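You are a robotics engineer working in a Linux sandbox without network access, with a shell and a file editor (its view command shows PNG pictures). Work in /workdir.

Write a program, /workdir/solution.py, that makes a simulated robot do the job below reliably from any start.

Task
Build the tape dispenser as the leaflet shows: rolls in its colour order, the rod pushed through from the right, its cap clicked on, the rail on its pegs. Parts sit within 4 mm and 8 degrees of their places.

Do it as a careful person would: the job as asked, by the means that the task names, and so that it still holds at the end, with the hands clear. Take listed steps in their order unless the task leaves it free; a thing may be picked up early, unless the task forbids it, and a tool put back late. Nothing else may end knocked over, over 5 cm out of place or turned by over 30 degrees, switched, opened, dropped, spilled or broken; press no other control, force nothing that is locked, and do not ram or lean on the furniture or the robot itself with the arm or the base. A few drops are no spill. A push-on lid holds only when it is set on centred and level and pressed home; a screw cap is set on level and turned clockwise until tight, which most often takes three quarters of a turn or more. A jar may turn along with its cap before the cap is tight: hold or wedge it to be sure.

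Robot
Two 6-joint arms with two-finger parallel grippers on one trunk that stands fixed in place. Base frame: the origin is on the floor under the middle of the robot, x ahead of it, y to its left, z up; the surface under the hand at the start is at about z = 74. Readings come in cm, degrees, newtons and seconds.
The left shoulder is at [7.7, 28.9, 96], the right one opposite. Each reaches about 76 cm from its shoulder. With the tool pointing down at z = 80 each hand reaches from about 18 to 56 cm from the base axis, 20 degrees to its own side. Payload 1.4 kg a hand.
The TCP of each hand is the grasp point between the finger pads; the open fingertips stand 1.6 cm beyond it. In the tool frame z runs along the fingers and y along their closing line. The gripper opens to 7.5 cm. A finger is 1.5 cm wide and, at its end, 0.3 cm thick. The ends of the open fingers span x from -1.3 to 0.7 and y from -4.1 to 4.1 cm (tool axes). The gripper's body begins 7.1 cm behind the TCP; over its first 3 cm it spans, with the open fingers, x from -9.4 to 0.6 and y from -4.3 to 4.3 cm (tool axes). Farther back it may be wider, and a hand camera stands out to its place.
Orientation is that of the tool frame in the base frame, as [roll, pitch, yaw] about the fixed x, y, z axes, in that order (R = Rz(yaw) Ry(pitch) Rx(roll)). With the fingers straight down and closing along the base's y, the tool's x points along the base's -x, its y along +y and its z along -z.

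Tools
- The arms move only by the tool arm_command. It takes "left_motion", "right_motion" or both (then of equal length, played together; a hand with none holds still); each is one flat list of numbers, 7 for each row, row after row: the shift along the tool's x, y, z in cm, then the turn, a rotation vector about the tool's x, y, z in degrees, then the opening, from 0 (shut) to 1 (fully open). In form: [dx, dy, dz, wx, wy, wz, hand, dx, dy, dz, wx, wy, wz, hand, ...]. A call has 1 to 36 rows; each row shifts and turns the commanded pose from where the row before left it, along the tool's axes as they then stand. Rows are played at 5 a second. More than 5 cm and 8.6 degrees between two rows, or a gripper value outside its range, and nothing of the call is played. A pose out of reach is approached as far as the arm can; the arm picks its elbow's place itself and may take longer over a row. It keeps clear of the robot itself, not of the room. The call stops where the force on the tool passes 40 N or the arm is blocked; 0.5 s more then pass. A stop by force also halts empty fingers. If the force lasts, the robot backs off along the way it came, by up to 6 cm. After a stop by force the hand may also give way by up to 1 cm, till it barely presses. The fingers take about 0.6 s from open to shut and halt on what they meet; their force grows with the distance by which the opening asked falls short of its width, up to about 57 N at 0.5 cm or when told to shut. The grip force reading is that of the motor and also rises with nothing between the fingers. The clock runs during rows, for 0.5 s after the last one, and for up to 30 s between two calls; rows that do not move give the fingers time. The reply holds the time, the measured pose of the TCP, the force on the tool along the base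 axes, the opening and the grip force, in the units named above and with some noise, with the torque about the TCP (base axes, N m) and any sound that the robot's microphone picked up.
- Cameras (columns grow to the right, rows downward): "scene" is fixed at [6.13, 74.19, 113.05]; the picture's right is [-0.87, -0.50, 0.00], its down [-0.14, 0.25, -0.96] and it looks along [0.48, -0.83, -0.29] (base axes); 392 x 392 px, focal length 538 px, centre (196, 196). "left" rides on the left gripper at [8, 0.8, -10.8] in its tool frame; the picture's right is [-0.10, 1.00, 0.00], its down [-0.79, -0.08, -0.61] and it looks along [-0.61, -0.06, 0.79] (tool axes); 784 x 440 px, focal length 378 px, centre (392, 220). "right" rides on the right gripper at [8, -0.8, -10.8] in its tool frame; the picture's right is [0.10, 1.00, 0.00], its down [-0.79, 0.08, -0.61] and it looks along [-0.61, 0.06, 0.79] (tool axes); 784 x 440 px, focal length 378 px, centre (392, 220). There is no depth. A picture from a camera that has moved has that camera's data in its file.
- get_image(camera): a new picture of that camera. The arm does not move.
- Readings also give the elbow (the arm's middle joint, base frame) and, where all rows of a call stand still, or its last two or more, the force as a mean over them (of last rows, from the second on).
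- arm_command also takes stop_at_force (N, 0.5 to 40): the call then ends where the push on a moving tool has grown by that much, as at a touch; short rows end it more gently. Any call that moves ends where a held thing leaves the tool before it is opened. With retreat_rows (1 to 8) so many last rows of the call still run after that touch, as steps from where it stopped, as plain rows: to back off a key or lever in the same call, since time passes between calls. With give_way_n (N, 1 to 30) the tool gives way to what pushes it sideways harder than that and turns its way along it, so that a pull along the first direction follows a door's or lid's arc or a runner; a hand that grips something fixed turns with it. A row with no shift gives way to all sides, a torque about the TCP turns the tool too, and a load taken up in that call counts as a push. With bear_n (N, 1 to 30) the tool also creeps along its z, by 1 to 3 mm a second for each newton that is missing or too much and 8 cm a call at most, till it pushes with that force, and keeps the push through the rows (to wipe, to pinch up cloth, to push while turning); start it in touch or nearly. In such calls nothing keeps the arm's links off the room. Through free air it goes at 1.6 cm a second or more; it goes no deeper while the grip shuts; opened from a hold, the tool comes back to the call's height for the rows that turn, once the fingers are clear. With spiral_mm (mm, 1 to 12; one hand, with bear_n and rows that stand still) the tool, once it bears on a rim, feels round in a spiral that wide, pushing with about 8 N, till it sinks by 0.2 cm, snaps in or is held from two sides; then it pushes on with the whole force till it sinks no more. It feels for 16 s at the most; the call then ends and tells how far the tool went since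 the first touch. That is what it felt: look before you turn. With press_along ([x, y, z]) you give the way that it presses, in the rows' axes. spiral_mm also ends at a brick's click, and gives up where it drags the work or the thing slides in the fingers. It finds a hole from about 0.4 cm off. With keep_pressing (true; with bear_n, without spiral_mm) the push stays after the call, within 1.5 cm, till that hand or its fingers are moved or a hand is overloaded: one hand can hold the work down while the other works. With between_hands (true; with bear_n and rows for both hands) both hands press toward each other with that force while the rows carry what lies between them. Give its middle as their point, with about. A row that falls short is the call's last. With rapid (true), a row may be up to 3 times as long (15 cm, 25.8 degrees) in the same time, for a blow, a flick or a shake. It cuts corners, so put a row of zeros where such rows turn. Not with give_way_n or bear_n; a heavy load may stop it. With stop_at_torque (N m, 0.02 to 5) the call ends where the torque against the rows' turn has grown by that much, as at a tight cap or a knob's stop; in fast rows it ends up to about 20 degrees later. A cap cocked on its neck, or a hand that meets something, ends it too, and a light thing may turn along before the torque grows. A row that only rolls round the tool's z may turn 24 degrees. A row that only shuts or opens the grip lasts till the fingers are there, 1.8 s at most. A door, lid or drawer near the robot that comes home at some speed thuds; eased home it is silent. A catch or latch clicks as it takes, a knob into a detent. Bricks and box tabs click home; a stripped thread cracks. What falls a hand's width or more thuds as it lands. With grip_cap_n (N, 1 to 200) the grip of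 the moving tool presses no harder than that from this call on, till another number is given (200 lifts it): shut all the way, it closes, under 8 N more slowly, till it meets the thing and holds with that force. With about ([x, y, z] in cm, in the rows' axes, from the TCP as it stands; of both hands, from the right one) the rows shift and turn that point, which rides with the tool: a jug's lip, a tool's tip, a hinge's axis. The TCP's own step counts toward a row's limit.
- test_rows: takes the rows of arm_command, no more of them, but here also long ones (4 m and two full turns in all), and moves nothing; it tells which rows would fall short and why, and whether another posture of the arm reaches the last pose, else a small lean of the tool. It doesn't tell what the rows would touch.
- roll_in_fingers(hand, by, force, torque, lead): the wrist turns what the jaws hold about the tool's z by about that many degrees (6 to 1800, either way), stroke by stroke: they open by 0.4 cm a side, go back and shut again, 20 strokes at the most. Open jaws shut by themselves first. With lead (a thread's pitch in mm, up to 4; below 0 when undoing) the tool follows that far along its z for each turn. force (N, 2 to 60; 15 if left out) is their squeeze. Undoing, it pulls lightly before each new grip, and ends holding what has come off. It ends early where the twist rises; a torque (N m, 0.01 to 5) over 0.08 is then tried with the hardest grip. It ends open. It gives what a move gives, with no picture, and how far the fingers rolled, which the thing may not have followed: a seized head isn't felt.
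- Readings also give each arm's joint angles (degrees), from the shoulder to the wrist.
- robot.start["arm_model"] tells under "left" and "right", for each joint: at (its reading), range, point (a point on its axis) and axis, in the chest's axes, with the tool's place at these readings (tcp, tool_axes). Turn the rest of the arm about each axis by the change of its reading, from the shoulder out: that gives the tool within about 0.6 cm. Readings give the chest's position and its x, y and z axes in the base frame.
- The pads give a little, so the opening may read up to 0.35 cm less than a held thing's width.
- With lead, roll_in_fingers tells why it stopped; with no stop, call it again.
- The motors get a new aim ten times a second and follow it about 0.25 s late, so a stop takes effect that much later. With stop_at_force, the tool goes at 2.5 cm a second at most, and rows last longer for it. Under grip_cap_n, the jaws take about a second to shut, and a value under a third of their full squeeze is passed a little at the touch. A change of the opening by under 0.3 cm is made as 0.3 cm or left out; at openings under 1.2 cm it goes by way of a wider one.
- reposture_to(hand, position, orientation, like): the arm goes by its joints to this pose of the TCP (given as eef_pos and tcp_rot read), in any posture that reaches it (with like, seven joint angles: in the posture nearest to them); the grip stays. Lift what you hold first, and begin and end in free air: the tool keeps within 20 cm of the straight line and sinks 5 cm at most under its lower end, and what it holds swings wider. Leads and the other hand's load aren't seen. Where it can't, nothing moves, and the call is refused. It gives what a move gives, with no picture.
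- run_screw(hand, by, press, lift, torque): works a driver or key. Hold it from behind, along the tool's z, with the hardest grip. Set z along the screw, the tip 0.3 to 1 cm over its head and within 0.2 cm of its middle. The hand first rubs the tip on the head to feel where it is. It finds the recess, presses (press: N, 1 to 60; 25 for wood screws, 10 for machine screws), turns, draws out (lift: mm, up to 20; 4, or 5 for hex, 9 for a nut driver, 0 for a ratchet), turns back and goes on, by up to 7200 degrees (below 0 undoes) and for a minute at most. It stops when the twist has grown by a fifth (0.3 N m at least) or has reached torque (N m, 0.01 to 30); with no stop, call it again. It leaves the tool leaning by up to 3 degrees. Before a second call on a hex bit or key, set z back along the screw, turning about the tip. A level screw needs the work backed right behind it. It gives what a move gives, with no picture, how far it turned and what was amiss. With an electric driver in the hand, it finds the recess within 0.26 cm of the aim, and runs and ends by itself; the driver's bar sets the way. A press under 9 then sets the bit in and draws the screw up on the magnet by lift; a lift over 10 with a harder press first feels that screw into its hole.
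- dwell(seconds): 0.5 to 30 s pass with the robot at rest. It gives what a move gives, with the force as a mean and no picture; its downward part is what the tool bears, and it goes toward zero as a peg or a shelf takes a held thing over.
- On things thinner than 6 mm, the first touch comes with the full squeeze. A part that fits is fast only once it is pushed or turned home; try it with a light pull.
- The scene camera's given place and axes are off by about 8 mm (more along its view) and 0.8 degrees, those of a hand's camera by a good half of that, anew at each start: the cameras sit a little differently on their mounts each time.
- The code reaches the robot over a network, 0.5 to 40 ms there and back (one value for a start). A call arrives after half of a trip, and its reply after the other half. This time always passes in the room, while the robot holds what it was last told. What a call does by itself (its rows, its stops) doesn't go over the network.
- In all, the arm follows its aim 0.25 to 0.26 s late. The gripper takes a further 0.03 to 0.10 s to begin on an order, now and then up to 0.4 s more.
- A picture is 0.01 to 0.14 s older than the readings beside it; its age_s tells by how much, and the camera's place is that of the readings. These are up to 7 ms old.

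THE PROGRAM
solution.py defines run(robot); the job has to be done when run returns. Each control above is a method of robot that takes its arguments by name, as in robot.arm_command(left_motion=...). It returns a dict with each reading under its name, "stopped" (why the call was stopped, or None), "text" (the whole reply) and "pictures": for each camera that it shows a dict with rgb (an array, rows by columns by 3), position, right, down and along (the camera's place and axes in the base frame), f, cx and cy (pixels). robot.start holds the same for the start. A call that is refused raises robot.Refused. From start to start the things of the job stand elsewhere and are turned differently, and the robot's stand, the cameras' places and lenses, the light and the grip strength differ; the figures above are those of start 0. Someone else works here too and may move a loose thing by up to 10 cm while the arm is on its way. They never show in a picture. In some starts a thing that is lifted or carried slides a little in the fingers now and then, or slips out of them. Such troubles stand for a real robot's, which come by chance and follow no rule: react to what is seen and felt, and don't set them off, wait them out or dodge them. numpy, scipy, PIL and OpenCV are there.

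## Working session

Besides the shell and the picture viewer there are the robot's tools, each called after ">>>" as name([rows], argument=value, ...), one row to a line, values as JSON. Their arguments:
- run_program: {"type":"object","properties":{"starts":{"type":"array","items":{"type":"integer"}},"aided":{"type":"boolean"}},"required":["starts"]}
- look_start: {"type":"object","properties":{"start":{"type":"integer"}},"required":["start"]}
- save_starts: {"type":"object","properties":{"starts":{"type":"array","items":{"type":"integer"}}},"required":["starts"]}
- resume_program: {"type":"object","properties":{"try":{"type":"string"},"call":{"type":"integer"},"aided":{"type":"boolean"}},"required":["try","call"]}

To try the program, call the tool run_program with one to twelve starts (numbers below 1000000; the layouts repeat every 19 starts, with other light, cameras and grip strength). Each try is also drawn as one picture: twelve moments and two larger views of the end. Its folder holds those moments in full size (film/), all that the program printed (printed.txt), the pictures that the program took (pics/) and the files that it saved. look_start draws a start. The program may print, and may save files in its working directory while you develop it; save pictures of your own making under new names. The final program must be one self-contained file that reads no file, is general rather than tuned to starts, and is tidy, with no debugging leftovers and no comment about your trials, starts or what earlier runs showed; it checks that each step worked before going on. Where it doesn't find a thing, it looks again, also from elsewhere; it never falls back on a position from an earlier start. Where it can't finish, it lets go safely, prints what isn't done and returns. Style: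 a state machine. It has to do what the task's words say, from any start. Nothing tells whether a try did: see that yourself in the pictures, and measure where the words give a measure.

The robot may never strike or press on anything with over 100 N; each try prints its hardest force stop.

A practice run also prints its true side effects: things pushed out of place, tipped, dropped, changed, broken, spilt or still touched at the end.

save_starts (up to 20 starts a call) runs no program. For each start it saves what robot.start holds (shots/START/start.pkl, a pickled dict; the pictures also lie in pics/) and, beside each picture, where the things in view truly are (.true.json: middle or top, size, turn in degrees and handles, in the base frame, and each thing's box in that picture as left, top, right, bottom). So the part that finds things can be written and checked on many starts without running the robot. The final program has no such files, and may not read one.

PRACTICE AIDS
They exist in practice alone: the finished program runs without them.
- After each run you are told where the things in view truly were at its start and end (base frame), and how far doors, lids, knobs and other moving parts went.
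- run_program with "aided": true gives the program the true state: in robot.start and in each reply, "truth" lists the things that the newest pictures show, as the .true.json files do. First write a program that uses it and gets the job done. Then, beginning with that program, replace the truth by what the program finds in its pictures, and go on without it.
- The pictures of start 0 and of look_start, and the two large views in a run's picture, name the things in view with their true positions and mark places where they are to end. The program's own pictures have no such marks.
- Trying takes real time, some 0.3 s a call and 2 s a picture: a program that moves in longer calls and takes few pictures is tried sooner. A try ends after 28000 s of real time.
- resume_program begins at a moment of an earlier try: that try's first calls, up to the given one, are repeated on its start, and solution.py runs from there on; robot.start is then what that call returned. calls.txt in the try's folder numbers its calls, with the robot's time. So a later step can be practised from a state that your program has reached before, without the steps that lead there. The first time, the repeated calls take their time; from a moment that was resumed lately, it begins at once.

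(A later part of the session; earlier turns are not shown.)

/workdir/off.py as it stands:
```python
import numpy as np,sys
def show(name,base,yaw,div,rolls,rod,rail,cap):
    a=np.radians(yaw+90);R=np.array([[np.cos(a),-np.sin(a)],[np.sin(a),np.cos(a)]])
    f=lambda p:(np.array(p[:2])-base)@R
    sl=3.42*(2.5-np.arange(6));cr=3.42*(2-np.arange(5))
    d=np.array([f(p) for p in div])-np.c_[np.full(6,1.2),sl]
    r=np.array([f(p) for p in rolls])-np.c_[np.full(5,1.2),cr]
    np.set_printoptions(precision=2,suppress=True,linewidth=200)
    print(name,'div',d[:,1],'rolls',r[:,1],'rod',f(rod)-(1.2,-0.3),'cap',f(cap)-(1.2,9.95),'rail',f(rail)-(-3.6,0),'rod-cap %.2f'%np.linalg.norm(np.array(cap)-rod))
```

>>> run_program(starts=[626,631,632,633,634,635,636,639,640,641,642,645])

```text
start 626: the program ran to its end; ended at 941 s after 555 calls; force stops 0; side effects: none; picture: runs/131_start626/film.png
truly, at the start (base frame, cm): dispenser base middle [43.8, -12.8, 76.8], turned -91.0 degrees; divider middle [41.0, 29.1, 78.5], turned -91.0 degrees; divider middle [41.0, 25.1, 78.5], turned -91.0 degrees; divider middle [41.0, 21.1, 78.5], turned -91.0 degrees; divider middle [40.9, 17.1, 78.5], turned -91.0 degrees; divider middle [40.9, 13.1, 78.5], turned -91.0 degrees; divider middle [40.8, 9.1, 78.5], turned -91.0 degrees; washi tape middle [26.9, -36.5, 77.2], turned 175.0 degrees; washi tape middle [26.8, -47.7, 77.2], turned 175.0 degrees; washi tape middle [27.0, -25.3, 77.2], turned 175.0 degrees; washi tape middle [26.9, -42.1, 77.2], turned 175.0 degrees; washi tape middle [27.0, -30.9, 77.2], turned 175.0 degrees; dispenser rod middle [44.9, -36.2, 76.2], turned -98.0 degrees; front rail middle [21.9, -6.3, 76.3], turned 102.0 degrees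; end cap middle [27.9, 13.2, 76.2], turned -91.0 degrees; blue project board middle [32.7, -9.3, 75.1], turned -91.0 degrees
truly, at the end (base frame, cm): dispenser base middle [29.4, -0.4, 76.8], turned -95.0 degrees; divider middle [31.4, 7.9, 80.0], turned -95.0 degrees; divider middle [31.1, 4.6, 80.0], turned -95.0 degrees; divider middle [30.8, 1.2, 80.0], turned -95.0 degrees; divider middle [30.5, -2.2, 80.0], turned -95.0 degrees; divider middle [30.2, -5.6, 80.0], turned -95.0 degrees; divider middle [29.9, -9.0, 80.0], turned -95.0 degrees; washi tape middle [31.2, 6.1, 79.8], turned -5.0 degrees; washi tape middle [30.9, 3.0, 79.8], turned -5.0 degrees; washi tape middle [30.6, -0.3, 79.8], turned -5.0 degrees; washi tape middle [30.3, -3.7, 79.8], turned -5.0 degrees; washi tape middle [30.0, -7.1, 79.8], turned -5.0 degrees; dispenser rod middle [30.7, -1.0, 79.8], turned -5.0 degrees; front rail middle [25.8, -0.1, 79.0], turned 84.0 degrees; end cap middle [31.6, 9.3, 79.8], turned -5.0 degrees; blue project board middle [32.7, -9.2, 75.1], turned -91.0 degrees
The dispenser is built.

start 631: the program ran to its end; ended at 1007 s after 584 calls; force stops 0; side effects: none; picture: runs/131_start631/film.png
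truly, at the start (base frame, cm): dispenser base middle [53.1, 7.2, 76.8], turned 103.0 degrees; divider middle [49.4, 46.9, 78.5], turned -90.0 degrees; divider middle [49.4, 42.9, 78.5], turned -90.0 degrees; divider middle [49.5, 38.9, 78.5], turned -90.0 degrees; divider middle [49.5, 34.9, 78.5], turned -90.0 degrees; divider middle [49.5, 30.9, 78.5], turned -90.0 degrees; divider middle [49.6, 26.9, 78.5], turned -90.0 degrees; washi tape middle [36.4, -18.9, 77.2], turned 178.0 degrees; washi tape middle [36.5, -30.1, 77.2], turned 178.0 degrees; washi tape middle [36.4, -7.7, 77.2], turned 178.0 degrees; washi tape middle [36.5, -24.5, 77.2], turned 178.0 degrees; washi tape middle [36.4, -13.3, 77.2], turned 178.0 degrees; dispenser rod middle [54.4, -18.2, 76.2], turned -98.0 degrees; front rail middle [35.0, 18.8, 76.3], turned -69.0 degrees; end cap middle [36.5, 30.8, 76.2], turned -90.0 degrees; blue project board middle [41.7, 8.4, 75.1], turned -90.0 degrees
truly, at the end (base frame, cm): dispenser base middle [28.1, 3.2, 76.8], turned -95.0 degrees; divider middle [30.1, 11.5, 80.0], turned 85.0 degrees; divider middle [29.8, 8.1, 80.0], turned 85.0 degrees; divider middle [29.5, 4.8, 80.0], turned 85.0 degrees; divider middle [29.2, 1.3, 80.0], turned 85.0 degrees; divider middle [28.9, -2.0, 80.0], turned -94.0 degrees; divider middle [28.6, -5.4, 80.0], turned -94.0 degrees; washi tape middle [29.9, 9.6, 79.8], turned -5.0 degrees; washi tape middle [29.6, 6.5, 79.8], turned -5.0 degrees; washi tape middle [29.3, 3.3, 79.8], turned -5.0 degrees; washi tape middle [29.0, -0.4, 79.8], turned 175.0 degrees; washi tape middle [28.8, -3.5, 79.8], turned 175.0 degrees; dispenser rod middle [29.4, 2.7, 79.8], turned -5.0 degrees; front rail middle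 [24.5, 3.5, 79.0], turned -95.0 degrees; end cap middle [30.3, 12.9, 79.8], turned -5.0 degrees; blue project board middle [41.7, 8.4, 75.1], turned -90.0 degrees
The dispenser is built.

start 632: the program ran to its end; ended at 936 s after 543 calls; force stops 0; side effects: none; picture: runs/131_start632/film.png
truly, at the start (base frame, cm): dispenser base middle [49.4, 2.8, 76.8], turned -178.0 degrees; divider middle [49.0, 33.1, 78.5], turned -89.0 degrees; divider middle [49.1, 29.1, 78.5], turned -89.0 degrees; divider middle [49.2, 25.1, 78.5], turned -89.0 degrees; divider middle [49.2, 21.1, 78.5], turned -89.0 degrees; divider middle [49.3, 17.1, 78.5], turned -89.0 degrees; divider middle [49.4, 13.1, 78.5], turned -89.0 degrees; washi tape middle [36.8, -32.9, 77.2], turned -175.0 degrees; washi tape middle [37.0, -44.1, 77.2], turned -175.0 degrees; washi tape middle [36.6, -21.7, 77.2], turned -175.0 degrees; washi tape middle [36.9, -38.5, 77.2], turned -175.0 degrees; washi tape middle [36.7, -27.3, 77.2], turned -175.0 degrees; dispenser rod middle [54.8, -32.0, 76.2], turned -94.0 degrees; front rail middle [32.9, -9.7, 76.3], turned -89.0 degrees; end cap middle [36.3, 16.8, 76.2], turned -89.0 degrees; blue project board middle [41.7, -5.6, 75.1], turned -89.0 degrees
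truly, at the end (base frame, cm): dispenser base middle [30.5, 1.8, 76.8], turned -93.0 degrees; divider middle [32.2, 10.1, 80.0], turned 86.0 degrees; divider middle [32.0, 6.8, 80.0], turned -94.0 degrees; divider middle [31.8, 3.4, 80.0], turned -93.0 degrees; divider middle [31.6, 0.0, 80.0], turned -93.0 degrees; divider middle [31.4, -3.4, 80.0], turned -94.0 degrees; divider middle [31.2, -6.8, 80.0], turned -93.0 degrees; washi tape middle [32.1, 8.3, 79.8], turned 177.0 degrees; washi tape middle [31.9, 5.2, 79.8], turned -3.0 degrees; washi tape middle [31.7, 1.9, 79.8], turned 176.0 degrees; washi tape middle [31.5, -1.5, 79.8], turned 177.0 degrees; washi tape middle [31.3, -4.9, 79.8], turned 177.0 degrees; dispenser rod middle [31.8, 1.3, 79.8], turned 176.0 degrees; front rail middle [26.9, 2.0, 79.0], turned -93.0 degrees; end cap middle [32.4, 11.5, 79.8], turned -3.0 degrees; blue project board middle [41.8, -5.5, 75.1], turned -89.0 degrees
The dispenser is built.

start 633: the program ran to its end; ended at 955 s after 554 calls; force stops 0; side effects: none; picture: runs/131_start633/film.png
truly, at the start (base frame, cm): dispenser base middle [37.6, 14.1, 76.8], turned -144.0 degrees; divider middle [41.4, 46.6, 78.5], turned -90.0 degrees; divider middle [41.3, 42.6, 78.5], turned -90.0 degrees; divider middle [41.3, 38.6, 78.5], turned -90.0 degrees; divider middle [41.3, 34.6, 78.5], turned -90.0 degrees; divider middle [41.2, 30.6, 78.5], turned -90.0 degrees; divider middle [41.2, 26.6, 78.5], turned -90.0 degrees; washi tape middle [27.3, -19.0, 77.2], turned -178.0 degrees; washi tape middle [27.2, -30.2, 77.2], turned -178.0 degrees; washi tape middle [27.4, -7.8, 77.2], turned -178.0 degrees; washi tape middle [27.3, -24.6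, 77.2], turned -178.0 degrees; washi tape middle [27.4, -13.4, 77.2], turned -178.0 degrees; dispenser rod middle [45.3, -18.6, 76.2], turned -93.0 degrees; front rail middle [22.9, 21.2, 76.3], turned -99.0 degrees; end cap middle [28.2, 30.7, 76.2], turned -90.0 degrees; blue project board middle [33.0, 8.2, 75.1], turned -90.0 degrees
truly, at the end (base frame, cm): dispenser base middle [37.9, 1.8, 76.8], turned -95.0 degrees; divider middle [39.8, 10.2, 80.0], turned 86.0 degrees; divider middle [39.5, 6.7, 80.0], turned 85.0 degrees; divider middle [39.3, 3.5, 80.0], turned 85.0 degrees; divider middle [39.0, 0.1, 80.0], turned 86.0 degrees; divider middle [38.7, -3.3, 80.0], turned -94.0 degrees; divider middle [38.5, -6.6, 80.0], turned -95.0 degrees; washi tape middle [39.6, 8.3, 79.8], turned -5.0 degrees; washi tape middle [39.4, 5.1, 79.8], turned -5.0 degrees; washi tape middle [39.1, 2.0, 79.8], turned 175.0 degrees; washi tape middle [38.9, -1.4, 79.8], turned -5.0 degrees; washi tape middle [38.6, -4.9, 79.8], turned -5.0 degrees; dispenser rod middle [39.2, 1.3, 79.8], turned -5.0 degrees; front rail middle [34.3, 2.2, 79.0], turned -95.0 degrees; end cap middle [40.0, 11.5, 79.8], turned -5.0 degrees; folded teal t-shirt middle [49.5, -53.2, 77.1], turned -89.0 degrees
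The dispenser is built.

start 634: the program ran to its end; ended at 917 s after 544 calls; force stops 0; side effects: none; picture: runs/131_start634/film.png
truly, at the start (base frame, cm): dispenser base middle [38.0, -2.9, 76.8], turned -90.0 degrees; divider middle [40.5, 34.1, 78.5], turned -90.0 degrees; divider middle [40.5, 30.1, 78.5], turned -90.0 degrees; divider middle [40.6, 26.1, 78.5], turned -90.0 degrees; divider middle [40.6, 22.1, 78.5], turned -90.0 degrees; divider middle [40.6, 18.1, 78.5], turned -90.0 degrees; divider middle [40.6, 14.1, 78.5], turned -90.0 degrees; washi tape middle [27.4, -31.7, 77.2], turned -180.0 degrees; washi tape middle [27.4, -42.9, 77.2], turned -180.0 degrees; washi tape middle [27.3, -20.5, 77.2], turned -180.0 degrees; washi tape middle [27.4, -37.3, 77.2], turned -180.0 degrees; washi tape middle [27.3, -26.1, 77.2], turned -180.0 degrees; dispenser rod middle [45.4, -31.1, 76.2], turned -91.0 degrees; front rail middle [29.2, -2.7, 76.3], turned 92.0 degrees; end cap middle [27.6, 18.0, 76.2], turned -90.0 degrees; blue project board middle [32.7, -4.5, 75.1], turned -90.0 degrees
truly, at the end (base frame, cm): dispenser base middle [30.3, 2.0, 76.8], turned -94.0 degrees; divider middle [32.1, 10.3, 80.0], turned 86.0 degrees; divider middle [31.8, 7.0, 80.0], turned -94.0 degrees; divider middle [31.6, 3.6, 80.0], turned -94.0 degrees; divider middle [31.4, 0.2, 80.0], turned -94.0 degrees; divider middle [31.2, -3.2, 80.0], turned -94.0 degrees; divider middle [30.9, -6.6, 80.0], turned -94.0 degrees; washi tape middle [32.0, 8.7, 79.8], turned 176.0 degrees; washi tape middle [31.8, 5.4, 79.8], turned 176.0 degrees; washi tape middle [31.5, 2.1, 79.8], turned 176.0 degrees; washi tape middle [31.3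, -1.3, 79.8], turned -4.0 degrees; washi tape middle [31.0, -4.7, 79.8], turned -4.0 degrees; dispenser rod middle [31.6, 1.4, 79.8], turned -4.0 degrees; front rail middle [26.7, 2.2, 79.0], turned 86.0 degrees; end cap middle [32.3, 11.6, 79.8], turned -4.0 degrees; blue project board middle [32.7, -4.4, 75.1], turned -90.0 degrees
The dispenser is built.

start 635: the program ran to its end; ended at 1127 s after 665 calls; force stops 0; side effects: none; picture: runs/131_start635/film.png
truly, at the start (base frame, cm): dispenser base middle [34.9, 4.6, 76.8], turned 97.0 degrees; divider middle [39.3, 38.8, 78.5], turned -88.0 degrees; divider middle [39.4, 34.8, 78.5], turned -88.0 degrees; divider middle [39.5, 30.8, 78.5], turned -88.0 degrees; divider middle [39.6, 26.8, 78.5], turned -88.0 degrees; divider middle [39.7, 22.8, 78.5], turned -88.0 degrees; divider middle [39.8, 18.8, 78.5], turned -88.0 degrees; washi tape middle [27.5, -27.2, 77.2], turned -177.0 degrees; washi tape middle [27.8, -38.4, 77.2], turned -177.0 degrees; washi tape middle [27.2, -16.0, 77.2], turned -177.0 degrees; washi tape middle [27.7, -32.8, 77.2], turned -177.0 degrees; washi tape middle [27.4, -21.6, 77.2], turned -177.0 degrees; dispenser rod middle [45.5, -26.2, 76.2], turned -90.0 degrees; front rail middle [21.7, 11.1, 76.3], turned 61.0 degrees; end cap middle [26.7, 22.5, 76.2], turned -89.0 degrees; blue project board middle [32.3, 0.1, 75.1], turned -88.0 degrees
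truly, at the end (base frame, cm): dispenser base middle [33.9, 2.9, 76.8], turned -92.0 degrees; divider middle [35.5, 11.3, 80.0], turned 88.0 degrees; divider middle [35.3, 7.9, 80.0], turned 88.0 degrees; divider middle [35.2, 4.6, 80.0], turned -92.0 degrees; divider middle [35.1, 1.2, 80.0], turned -92.0 degrees; divider middle [35.0, -2.2, 80.0], turned -92.0 degrees; divider middle [34.8, -5.6, 80.0], turned -92.0 degrees; washi tape middle [35.4, 9.4, 79.8], turned -2.0 degrees; washi tape middle [35.3, 6.2, 79.8], turned -2.0 degrees; washi tape middle [35.1, 3.1, 79.8], turned -2.0 degrees; washi tape middle [35.0, -0.4, 79.8], turned 178.0 degrees; washi tape middle [34.9, -3.7, 79.8], turned 178.0 degrees; dispenser rod middle [35.2, 2.4, 79.8], turned -2.0 degrees; front rail middle [30.3, 3.1, 79.0], turned 88.0 degrees; end cap middle [35.6, 12.7, 79.8], turned -2.0 degrees; folded teal t-shirt middle [49.5, -63.2, 77.1], turned -89.0 degrees
The dispenser is built.

start 636: the program ran to its end; ended at 956 s after 562 calls; force stops 0; side effects: none; picture: runs/131_start636/film.png
truly, at the start (base frame, cm): dispenser base middle [44.4, 1.4, 76.8], turned -131.0 degrees; divider middle [45.8, 38.9, 78.5], turned -89.0 degrees; divider middle [45.8, 34.9, 78.5], turned -89.0 degrees; divider middle [45.8, 30.9, 78.5], turned -89.0 degrees; divider middle [45.9, 26.9, 78.5], turned -89.0 degrees; divider middle [45.9, 22.9, 78.5], turned -89.0 degrees; divider middle [46.0, 18.9, 78.5], turned -89.0 degrees; washi tape middle [32.9, -27.0, 77.2], turned -180.0 degrees; washi tape middle [33.1, -38.2, 77.2], turned -180.0 degrees; washi tape middle [32.8, -15.8, 77.2], turned -180.0 degrees; washi tape middle [33.0, -32.6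, 77.2], turned -180.0 degrees; washi tape middle [32.9, -21.4, 77.2], turned -180.0 degrees; dispenser rod middle [50.9, -26.3, 76.2], turned -93.0 degrees; front rail middle [27.4, 3.7, 76.3], turned 122.0 degrees; end cap middle [32.9, 22.7, 76.2], turned -89.0 degrees; blue project board middle [38.2, 0.3, 75.1], turned -89.0 degrees
truly, at the end (base frame, cm): dispenser base middle [32.5, 3.0, 76.8], turned -93.0 degrees; divider middle [34.2, 11.3, 80.0], turned 87.0 degrees; divider middle [34.0, 8.0, 80.0], turned 87.0 degrees; divider middle [33.8, 4.6, 80.0], turned 87.0 degrees; divider middle [33.7, 1.2, 80.0], turned -93.0 degrees; divider middle [33.5, -2.1, 80.0], turned -93.0 degrees; divider middle [33.3, -5.5, 80.0], turned -93.0 degrees; washi tape middle [34.1, 9.7, 79.8], turned 177.0 degrees; washi tape middle [33.9, 6.5, 79.8], turned 177.0 degrees; washi tape middle [33.8, 3.1, 79.8], turned -3.0 degrees; washi tape middle [33.5, -0.3, 79.8], turned 177.0 degrees; washi tape middle [33.4, -3.6, 79.8], turned 177.0 degrees; dispenser rod middle [33.7, 2.6, 79.8], turned -3.0 degrees; front rail middle [28.9, 3.3, 79.0], turned 86.0 degrees; end cap middle [34.3, 12.8, 79.8], turned -3.0 degrees; folded teal t-shirt middle [54.6, -58.2, 77.1], turned -89.0 degrees
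The dispenser is built.

start 639: the program ran to its end; ended at 938 s after 562 calls; force stops 0; side effects: none; picture: runs/131_start639/film.png
truly, at the start (base frame, cm): dispenser base middle [37.3, 4.8, 76.8], turned -23.0 degrees; divider middle [40.2, 38.1, 78.5], turned -90.0 degrees; divider middle [40.2, 34.1, 78.5], turned -90.0 degrees; divider middle [40.2, 30.1, 78.5], turned -90.0 degrees; divider middle [40.2, 26.1, 78.5], turned -90.0 degrees; divider middle [40.3, 22.1, 78.5], turned -90.0 degrees; divider middle [40.3, 18.1, 78.5], turned -90.0 degrees; washi tape middle [27.1, -27.7, 77.2], turned -178.0 degrees; washi tape middle [27.1, -38.9, 77.2], turned -178.0 degrees; washi tape middle [27.0, -16.5, 77.2], turned -178.0 degrees; washi tape middle [27.1, -33.3, 77.2], turned -178.0 degrees; washi tape middle [27.0, -22.1, 77.2], turned -178.0 degrees; dispenser rod middle [45.1, -27.1, 76.2], turned -93.0 degrees; front rail middle [21.4, -5.8, 76.3], turned -97.0 degrees; end cap middle [27.3, 22.0, 76.2], turned -90.0 degrees; blue project board middle [32.4, -0.5, 75.1], turned -90.0 degrees
truly, at the end (base frame, cm): dispenser base middle [32.3, 2.2, 76.8], turned -95.0 degrees; divider middle [34.3, 10.5, 80.0], turned 85.0 degrees; divider middle [34.0, 7.2, 80.0], turned -95.0 degrees; divider middle [33.7, 3.8, 80.0], turned -95.0 degrees; divider middle [33.3, 0.4, 80.0], turned -95.0 degrees; divider middle [33.1, -3.0, 80.0], turned -95.0 degrees; divider middle [32.7, -6.4, 80.0], turned -95.0 degrees; washi tape middle [34.1, 9.0, 79.8], turned -5.0 degrees; washi tape middle [33.8, 5.6, 79.8], turned 175.0 degrees; washi tape middle [33.5, 2.3, 79.8], turned -5.0 degrees; washi tape middle [33.2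, -1.1, 79.8], turned -5.0 degrees; washi tape middle [32.9, -4.5, 79.8], turned -5.0 degrees; dispenser rod middle [33.6, 1.6, 79.8], turned -5.0 degrees; front rail middle [28.7, 2.5, 79.0], turned -95.0 degrees; end cap middle [34.5, 11.8, 79.8], turned -5.0 degrees; folded teal t-shirt middle [49.6, -63.2, 77.1], turned -89.0 degrees
The dispenser is built.

start 640: the program ran to its end; ended at 961 s after 545 calls; force stops 0; side effects: none; picture: runs/131_start640/film.png
truly, at the start (base frame, cm): dispenser base middle [34.2, 10.3, 76.8], turned 125.0 degrees; divider middle [38.6, 48.8, 78.5], turned -90.0 degrees; divider middle [38.6, 44.8, 78.5], turned -90.0 degrees; divider middle [38.6, 40.8, 78.5], turned -90.0 degrees; divider middle [38.6, 36.8, 78.5], turned -90.0 degrees; divider middle [38.6, 32.8, 78.5], turned -90.0 degrees; divider middle [38.6, 28.8, 78.5], turned -90.0 degrees; washi tape middle [25.1, -16.9, 77.2], turned 179.0 degrees; washi tape middle [25.1, -28.1, 77.2], turned 179.0 degrees; washi tape middle [25.1, -5.7, 77.2], turned 179.0 degrees; washi tape middle [25.1, -22.5, 77.2], turned 179.0 degrees; washi tape middle [25.1, -11.3, 77.2], turned 179.0 degrees; dispenser rod middle [43.1, -16.4, 76.2], turned -92.0 degrees; front rail middle [22.1, 11.8, 76.3], turned -90.0 degrees; end cap middle [25.6, 32.8, 76.2], turned -90.0 degrees; blue project board middle [30.6, 10.3, 75.1], turned -90.0 degrees
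truly, at the end (base frame, cm): dispenser base middle [35.6, 2.6, 76.8], turned -94.0 degrees; divider middle [37.5, 11.0, 80.0], turned 85.0 degrees; divider middle [37.2, 7.7, 80.0], turned 86.0 degrees; divider middle [36.9, 4.2, 80.0], turned 85.0 degrees; divider middle [36.7, 0.9, 80.0], turned 85.0 degrees; divider middle [36.4, -2.6, 80.0], turned -94.0 degrees; divider middle [36.2, -6.0, 80.0], turned -94.0 degrees; washi tape middle [37.3, 9.3, 79.8], turned -4.0 degrees; washi tape middle [37.0, 6.1, 79.8], turned -4.0 degrees; washi tape middle [36.8, 2.7, 79.8], turned -4.0 degrees; washi tape middle [36.5, -0.7, 79.8], turned -4.0 degrees; washi tape middle [36.2, -4.1, 79.8], turned -4.0 degrees; dispenser rod middle [36.9, 2.2, 79.8], turned -4.0 degrees; front rail middle [32.0, 2.9, 79.0], turned -95.0 degrees; end cap middle [37.7, 12.4, 79.8], turned 176.0 degrees; folded teal t-shirt middle [49.5, -48.2, 77.1], turned -89.0 degrees
The dispenser is built.

start 641: the program ran to its end; ended at 979 s after 590 calls; force stops 0; side effects: none; picture: runs/131_start641/film.png
truly, at the start (base frame, cm): dispenser base middle [43.4, -3.4, 76.8], turned 103.0 degrees; divider middle [40.6, 30.2, 78.5], turned -90.0 degrees; divider middle [40.6, 26.2, 78.5], turned -90.0 degrees; divider middle [40.6, 22.2, 78.5], turned -90.0 degrees; divider middle [40.6, 18.2, 78.5], turned -90.0 degrees; divider middle [40.6, 14.2, 78.5], turned -90.0 degrees; divider middle [40.6, 10.2, 78.5], turned -90.0 degrees; washi tape middle [27.2, -35.6, 77.2], turned -178.0 degrees; washi tape middle [27.2, -46.8, 77.2], turned -178.0 degrees; washi tape middle [27.1, -24.4, 77.2], turned -178.0 degrees; washi tape middle [27.2, -41.2,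 77.2], turned -178.0 degrees; washi tape middle [27.1, -30.0, 77.2], turned -178.0 degrees; dispenser rod middle [45.2, -35.0, 76.2], turned -98.0 degrees; front rail middle [24.5, -2.9, 76.3], turned 66.0 degrees; end cap middle [27.6, 14.1, 76.2], turned -90.0 degrees; blue project board middle [32.6, -8.4, 75.1], turned -90.0 degrees
truly, at the end (base frame, cm): dispenser base middle [29.5, 0.5, 76.8], turned -94.0 degrees; divider middle [31.4, 8.9, 80.0], turned -94.0 degrees; divider middle [31.1, 5.5, 80.0], turned -94.0 degrees; divider middle [30.8, 2.1, 80.0], turned -94.0 degrees; divider middle [30.6, -1.3, 80.0], turned -95.0 degrees; divider middle [30.3, -4.7, 80.0], turned -94.0 degrees; divider middle [30.1, -8.1, 80.0], turned -94.0 degrees; washi tape middle [31.2, 7.0, 79.8], turned -4.0 degrees; washi tape middle [30.9, 3.8, 79.8], turned -4.0 degrees; washi tape middle [30.7, 0.6, 79.8], turned -4.0 degrees; washi tape middle [30.4, -2.8, 79.8], turned -4.0 degrees; washi tape middle [30.2, -6.2, 79.8], turned -4.0 degrees; dispenser rod middle [30.8, 0.1, 79.8], turned -4.0 degrees; front rail middle [25.9, 0.8, 79.0], turned 86.0 degrees; end cap middle [31.6, 10.3, 79.8], turned -4.0 degrees; blue project board middle [32.7, -8.2, 75.1], turned -90.0 degrees
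The dispenser is built.

start 642: the program ran to its end; ended at 1060 s after 601 calls; force stops 0; side effects: none; picture: runs/131_start642/film.png
truly, at the start (base frame, cm): dispenser base middle [37.6, 13.8, 76.8], turned 99.0 degrees; divider middle [40.2, 51.6, 78.5], turned -90.0 degrees; divider middle [40.2, 47.6, 78.5], turned -90.0 degrees; divider middle [40.2, 43.6, 78.5], turned -90.0 degrees; divider middle [40.2, 39.6, 78.5], turned -90.0 degrees; divider middle [40.2, 35.6, 78.5], turned -90.0 degrees; divider middle [40.2, 31.6, 78.5], turned -90.0 degrees; washi tape middle [26.8, -14.1, 77.2], turned 179.0 degrees; washi tape middle [26.8, -25.3, 77.2], turned 179.0 degrees; washi tape middle [26.8, -2.9, 77.2], turned 179.0 degrees; washi tape middle [26.8, -19.7, 77.2], turned 179.0 degrees; washi tape middle [26.8, -8.5, 77.2], turned 179.0 degrees; dispenser rod middle [44.8, -13.6, 76.2], turned -93.0 degrees; front rail middle [21.2, 14.3, 76.3], turned -64.0 degrees; end cap middle [27.2, 35.6, 76.2], turned -90.0 degrees; blue project board middle [32.2, 13.1, 75.1], turned -90.0 degrees
truly, at the end (base frame, cm): dispenser base middle [37.3, 3.0, 76.8], turned -94.0 degrees; divider middle [39.1, 11.4, 80.0], turned 86.0 degrees; divider middle [38.8, 8.0, 80.0], turned 86.0 degrees; divider middle [38.6, 4.6, 80.0], turned 86.0 degrees; divider middle [38.4, 1.2, 80.0], turned 85.0 degrees; divider middle [38.1, -2.2, 80.0], turned 86.0 degrees; divider middle [37.8, -5.6, 80.0], turned -94.0 degrees; washi tape middle [39.0, 9.7, 79.8], turned -4.0 degrees; washi tape middle [38.7, 6.4, 79.8], turned -4.0 degrees; washi tape middle [38.5, 3.1, 79.8], turned -4.0 degrees; washi tape middle [38.2, -0.3, 79.8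], turned -4.0 degrees; washi tape middle [37.9, -3.7, 79.8], turned -4.0 degrees; dispenser rod middle [38.5, 2.5, 79.8], turned -4.0 degrees; front rail middle [33.7, 3.3, 79.0], turned -95.0 degrees; end cap middle [39.3, 12.7, 79.8], turned 176.0 degrees; folded teal t-shirt middle [49.5, -48.2, 77.1], turned -89.0 degrees
The dispenser is built.

start 645: the program ran to its end; ended at 971 s after 584 calls; force stops 0; side effects: none; picture: runs/131_start645/film.png
truly, at the start (base frame, cm): dispenser base middle [43.8, -12.8, 76.8], turned -91.0 degrees; divider middle [41.0, 29.1, 78.5], turned -91.0 degrees; divider middle [41.0, 25.1, 78.5], turned -91.0 degrees; divider middle [41.0, 21.1, 78.5], turned -91.0 degrees; divider middle [40.9, 17.1, 78.5], turned -91.0 degrees; divider middle [40.9, 13.1, 78.5], turned -91.0 degrees; divider middle [40.8, 9.1, 78.5], turned -91.0 degrees; washi tape middle [26.9, -36.5, 77.2], turned 175.0 degrees; washi tape middle [26.8, -47.7, 77.2], turned 175.0 degrees; washi tape middle [27.0, -25.3, 77.2], turned 175.0 degrees; washi tape middle [26.9, -42.1, 77.2], turned 175.0 degrees; washi tape middle [27.0, -30.9, 77.2], turned 175.0 degrees; dispenser rod middle [44.9, -36.2, 76.2], turned -98.0 degrees; front rail middle [21.9, -6.3, 76.3], turned 102.0 degrees; end cap middle [27.9, 13.2, 76.2], turned -91.0 degrees; blue project board middle [32.7, -9.3, 75.1], turned -91.0 degrees
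truly, at the end (base frame, cm): dispenser base middle [29.3, -0.6, 76.8], turned -95.0 degrees; divider middle [31.4, 7.7, 80.0], turned -95.0 degrees; divider middle [31.1, 4.4, 80.0], turned -96.0 degrees; divider middle [30.7, 1.0, 80.0], turned -96.0 degrees; divider middle [30.4, -2.4, 80.0], turned -95.0 degrees; divider middle [30.1, -5.8, 80.0], turned -96.0 degrees; divider middle [29.8, -9.2, 80.0], turned -95.0 degrees; washi tape middle [31.2, 6.0, 79.8], turned 175.0 degrees; washi tape middle [30.9, 2.9, 79.8], turned -6.0 degrees; washi tape middle [30.6, -0.5, 79.8], turned -6.0 degrees; washi tape middle [30.2, -3.9, 79.8], turned -5.0 degrees; washi tape middle [29.9, -7.2, 79.8], turned -6.0 degrees; dispenser rod middle [30.7, -1.0, 79.8], turned -6.0 degrees; front rail middle [25.8, -0.2, 79.0], turned 84.0 degrees; end cap middle [31.6, 9.2, 79.8], turned -5.0 degrees; blue project board middle [32.7, -9.3, 75.1], turned -91.0 degrees
The dispenser is built.
```

```bash
cd /workdir && cat > o131.py <<'E'
from off import show
show(626,(29.4,-.4),-95,[(31.4,7.9),(31.1,4.6),(30.8,1.2),(30.5,-2.2),(30.2,-5.6),(29.9,-9)],[(31.2,6.1),(30.9,3),(30.6,-.3),(30.3,-3.7),(30,-7.1)],(30.7,-1),(25.8,-.1),(31.6,9.3))
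show(631,(28.1,3.2),-95,[(30.1,11.5),(29.8,8.1),(29.5,4.8),(29.2,1.3),(28.9,-2),(28.6,-5.4)],[(29.9,9.6),(29.6,6.5),(29.3,3.3),(29,-.4),(28.8,-3.5)],(29.4,2.7),(24.5,3.5),(30.3,12.9))
show(632,(30.5,1.8),-93,[(32.2,10.1),(32,6.8),(31.8,3.4),(31.6,0),(31.4,-3.4),(31.2,-6.8)],[(32.1,8.3),(31.9,5.2),(31.7,1.9),(31.5,-1.5),(31.3,-4.9)],(31.8,1.3),(26.9,2),(32.4,11.5))
show(633,(37.9,1.8),-95,[(39.8,10.2),(39.5,6.7),(39.3,3.5),(39,.1),(38.7,-3.3),(38.5,-6.6)],[(39.6,8.3),(39.4,5.1),(39.1,2),(38.9,-1.4),(38.6,-4.9)],(39.2,1.3),(34.3,2.2),(40,11.5))
show(634,(30.3,2),-94,[(32.1,10.3),(31.8,7),(31.6,3.6),(31.4,.2),(31.2,-3.2),(30.9,-6.6)],[(32,8.7),(31.8,5.4),(31.5,2.1),(31.3,-1.3),(31,-4.7)],(31.6,1.4),(26.7,2.2),(32.3,11.6))
show(635,(33.9,2.9),-92,[(35.5,11.3),(35.3,7.9),(35.2,4.6),(35.1,1.2),(35,-2.2),(34.8,-5.6)],[(35.4,9.4),(35.3,6.2),(35.1,3.1),(35,-.4),(34.9,-3.7)],(35.2,2.4),(30.3,3.1),(35.6,12.7))
show(636,(32.5,3),-93,[(34.2,11.3),(34,8),(33.8,4.6),(33.7,1.2),(33.5,-2.1),(33.3,-5.5)],[(34.1,9.7),(33.9,6.5),(33.8,3.1),(33.5,-.3),(33.4,-3.6)],(33.7,2.6),(28.9,3.3),(34.3,12.8))
show(639,(32.3,2.2),-95,[(34.3,10.5),(34,7.2),(33.7,3.8),(33.3,.4),(33.1,-3),(32.7,-6.4)],[(34.1,9),(33.8,5.6),(33.5,2.3),(33.2,-1.1),(32.9,-4.5)],(33.6,1.6),(28.7,2.5),(34.5,11.8))
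show(640,(35.6,2.6),-94,[(37.5,11),(37.2,7.7),(36.9,4.2),(36.7,.9),(36.4,-2.6),(36.2,-6)],[(37.3,9.3),(37,6.1),(36.8,2.7),(36.5,-.7),(36.2,-4.1)],(36.9,2.2),(32,2.9),(37.7,12.4))
show(641,(29.5,.5),-94,[(31.4,8.9),(31.1,5.5),(30.8,2.1),(30.6,-1.3),(30.3,-4.7),(30.1,-8.1)],[(31.2,7),(30.9,3.8),(30.7,.6),(30.4,-2.8),(30.2,-6.2)],(30.8,.1),(25.9,.8),(31.6,10.3))
show(642,(37.3,3),-94,[(39.1,11.4),(38.8,8),(38.6,4.6),(38.4,1.2),(38.1,-2.2),(37.8,-5.6)],[(39,9.7),(38.7,6.4),(38.5,3.1),(38.2,-.3),(37.9,-3.7)],(38.5,2.5),(33.7,3.3),(39.3,12.7))
show(645,(29.3,-.6),-95,[(31.4,7.7),(31.1,4.4),(30.7,1),(30.4,-2.4),(30.1,-5.8),(29.8,-9.2)],[(31.2,6),(30.9,2.9),(30.6,-.5),(30.2,-3.9),(29.9,-7.2)],(30.7,-1),(25.8,-.2),(31.6,9.2))
E
python3 o131.py; cmp solution.py final_130.py && cmp solution.py runs/131_start645/solution.py && echo same; cat runs/131_start*/printed.txt | sort | uniq -c
python3 - <<'E'
import glob,cv2,numpy as np
T=[]
for d in sorted(glob.glob('/workdir/runs/131_start*')):
    L=sorted(glob.glob(d+'/pics/*_left.png'));R=sorted(glob.glob(d+'/pics/*_right.png'))
    a=cv2.imread(L[-1]);T.append(cv2.resize(a,(490,275)));cv2.putText(T[-1],d[-3:],(5,20),0,0.7,(0,0,255),2)
cv2.imwrite('/workdir/v/a.png',np.vstack([np.hstack(T[i:i+3]) for i in range(0,12,3)]))
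E
```

```text
626 div [-0.11 -0.    0.01  0.01  0.02  0.03] rolls [-0.21  0.1   0.2   0.21  0.22] rod [ 0.15 -0.18] cap [ 0.15 -0.1 ] rail [-0.01 -0.01] rod-cap 10.34
631 div [-0.11 -0.1   0.01 -0.09  0.02  0.03] rolls [-0.31 -0.    0.2  -0.09  0.23] rod [ 0.14 -0.08] cap [ 0.15 -0.1 ] rail [-0.01 -0.01] rod-cap 10.24
632 div [-0.17 -0.06 -0.04 -0.03 -0.02 -0.  ] rolls [-0.27  0.05  0.16  0.18  0.19] rod [ 0.12 -0.13] cap [ 0.19 -0.16] rail [-0.01  0.01] rod-cap 10.22
633 div [-0.02 -0.11  0.11  0.11  0.12  0.23] rolls [-0.22 -0.    0.3   0.32  0.23] rod [ 0.14 -0.08] cap [ 0.05 -0.1 ] rail [-0.02  0.08] rod-cap 10.23
634 div [-0.14 -0.04 -0.02 -0.01  0.01  0.01] rolls [-0.04  0.08  0.18  0.2   0.21] rod [ 0.14 -0.21] cap [ 0.13 -0.23] rail [-0.01 -0.05] rod-cap 10.22
635 div [-0.1  -0.08  0.03  0.05  0.07  0.09] rolls [-0.29 -0.07  0.24  0.16  0.28] rod [ 0.12 -0.15] cap [ 0.16 -0.1 ] rail [-0.    0.07] rod-cap 10.31
636 div [-0.17 -0.06 -0.04 -0.02  0.09  0.1 ] rolls [-0.07  0.15  0.17  0.18  0.3 ] rod [ 0.02 -0.04] cap [ 0.08 -0.07] rail [-0.01  0.11] rod-cap 10.22
639 div [-0.11 -0.    0.01  0.    0.02  0.02] rolls [0.09 0.1  0.2  0.21 0.22] rod [ 0.15 -0.18] cap [ 0.15 -0.19] rail [-0.01 -0.01] rod-cap 10.24
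640 div [-0.04  0.07 -0.02  0.09 -0.    0.01] rolls [-0.04  0.17  0.18  0.19  0.2 ] rod [ 0.12 -0.01] cap [ 0.21 -0.03] rail [-0.01  0.05] rod-cap 10.23
641 div [-0.04 -0.03 -0.02 -0.01 -0.    0.01] rolls [-0.24 -0.03  0.18  0.19  0.21] rod [ 0.12 -0.01] cap [ 0.21 -0.03] rail [-0.01  0.05] rod-cap 10.23
642 div [-0.04 -0.04 -0.02 -0.01 -0.    0.01] rolls [-0.04  0.07  0.18  0.19  0.2 ] rod [ 0.03 -0.12] cap [ 0.12 -0.13] rail [-0.01  0.05] rod-cap 10.23
645 div [-0.1   0.01  0.01  0.01  0.02  0.03] rolls [-0.1   0.21  0.21  0.21  0.32] rod [0.23 0.02] cap [0.24 0.01] rail [0.08 0.09] rod-cap 10.24
same
     12 The dispenser is built.
```

View /workdir/v/a.png

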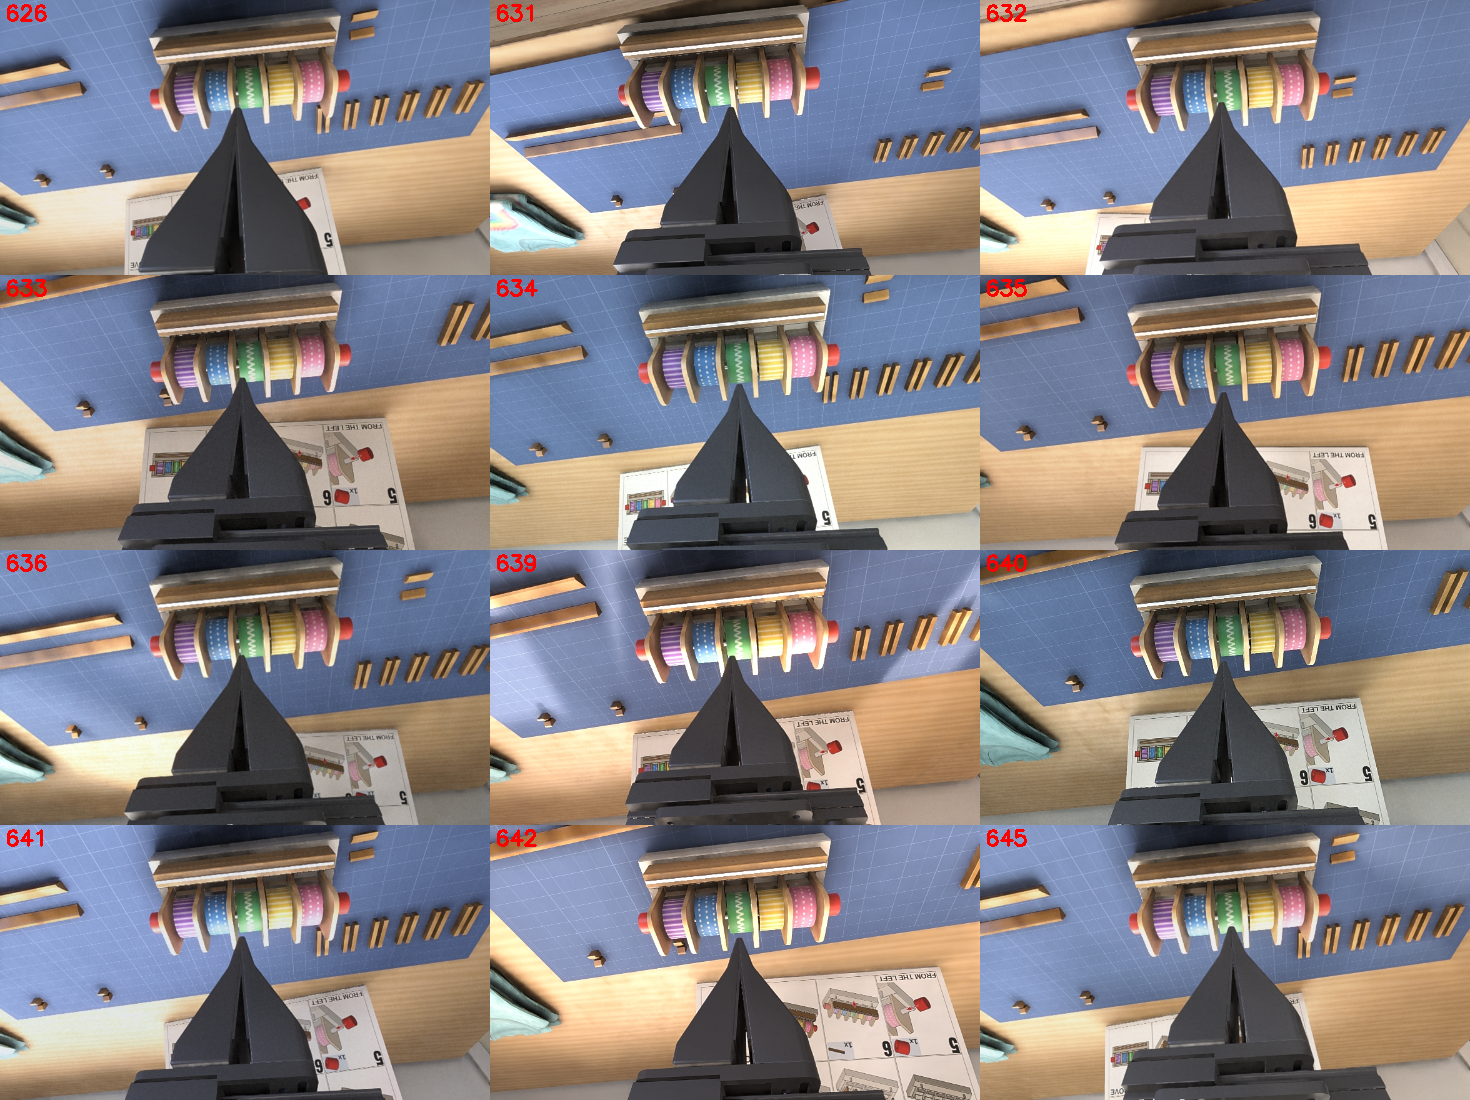

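View /workdir/runs/131_start645/film.png

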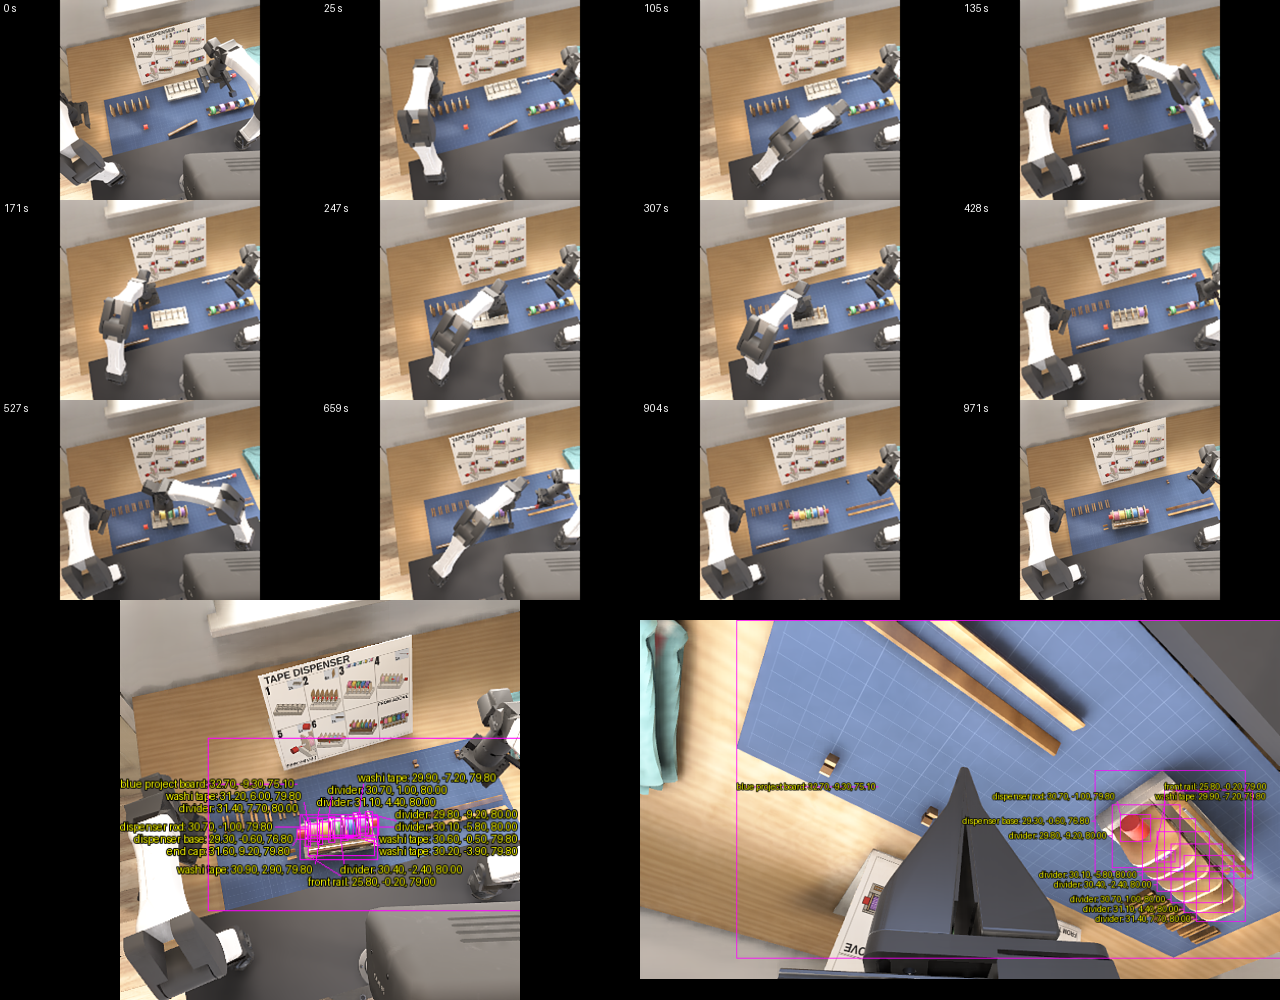

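```bash
cd /workdir && head -32 solution.py; grep -nE "  # " solution.py | sed 's/.*  # /# /' | cut -c1-110; grep -niE "trial|debug|start [0-9]|earlier run|practice|todo" solution.py; grep -n "print(" solution.py | cut -c1-130; tail -4 solution.py
```

```text
"""Builds the washi tape dispenser from its leaflet with two soft arms.

All lengths are in cm. Work is done in the frame of the blue board: origin in the middle of
its top, x away from the robot, y to the left. The board's printed grid gives the true pose
of a hand camera in every picture, and the parts are located by fitting their outlines.
"""
import collections
import contextlib
import itertools

import cv2
import numpy as np
from scipy.spatial import ConvexHull

EYE = np.eye(3)
X, Y, Z = EYE


class Trouble(Exception):
    """A step did not work; the state machine looks again and decides what to do."""


# ---------------------------------------------------------------- geometry

def cross(a, b):
    return np.array([a[1] * b[2] - a[2] * b[1], a[2] * b[0] - a[0] * b[2], a[0] * b[1] - a[1] * b[0]])


def unit(v):
    return v / max(np.linalg.norm(v), 1e-12)


# the largest misfit that these unknowns explain
# the board has been pushed
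# this much of the mat's cast is not the light's
# a roll throws its colour on it
# in shade, red is like pink
# over wood, pink is like red
# in shade, like wood
# its underside mirrors the mat
# an edge that is expected in the open is not the outline of a finger
# a divider in its slot, and the point it leans about
# the base between two looks
# a long part whose sides have been found
# the rod in the holes
# the cap on the rod
# a part in the other hand
# a roll between its dividers
# any other part that is in its place
# on top of that, in a picture that lacks the mat's grid
# the foot of a wall shows even where the wall hardly does
# in warm light purple looks pink, so these two rolls are sought alike and then compared
# degrees by which each joint trails its aim
# N m per radian
# cm for each newton that the motors do not see
# degrees of lag that no load explains
# of the tool, from one stop to the next
# more than any sag: a stop has put the aim off
# least sure along its view
# hidden, or all but
# the fingertips have closed on the rack
# spares the right wrist while it holds the rod far out
# for one that lies flat
# each try measures it afresh
# in one swing the free end would dip to the mat
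# a rail on one peg hardly tilts
2397:                print("put_down: %s" % trouble)
2403:                print("lift_clear: %s" % trouble)
2449:                print("%s: %s" % (state, trouble))
2452:        print("Not done: %s." % "; ".join(self.undone()) if self.undone() else "The dispenser is built.")


def run(robot):
    Job(robot).run()
```

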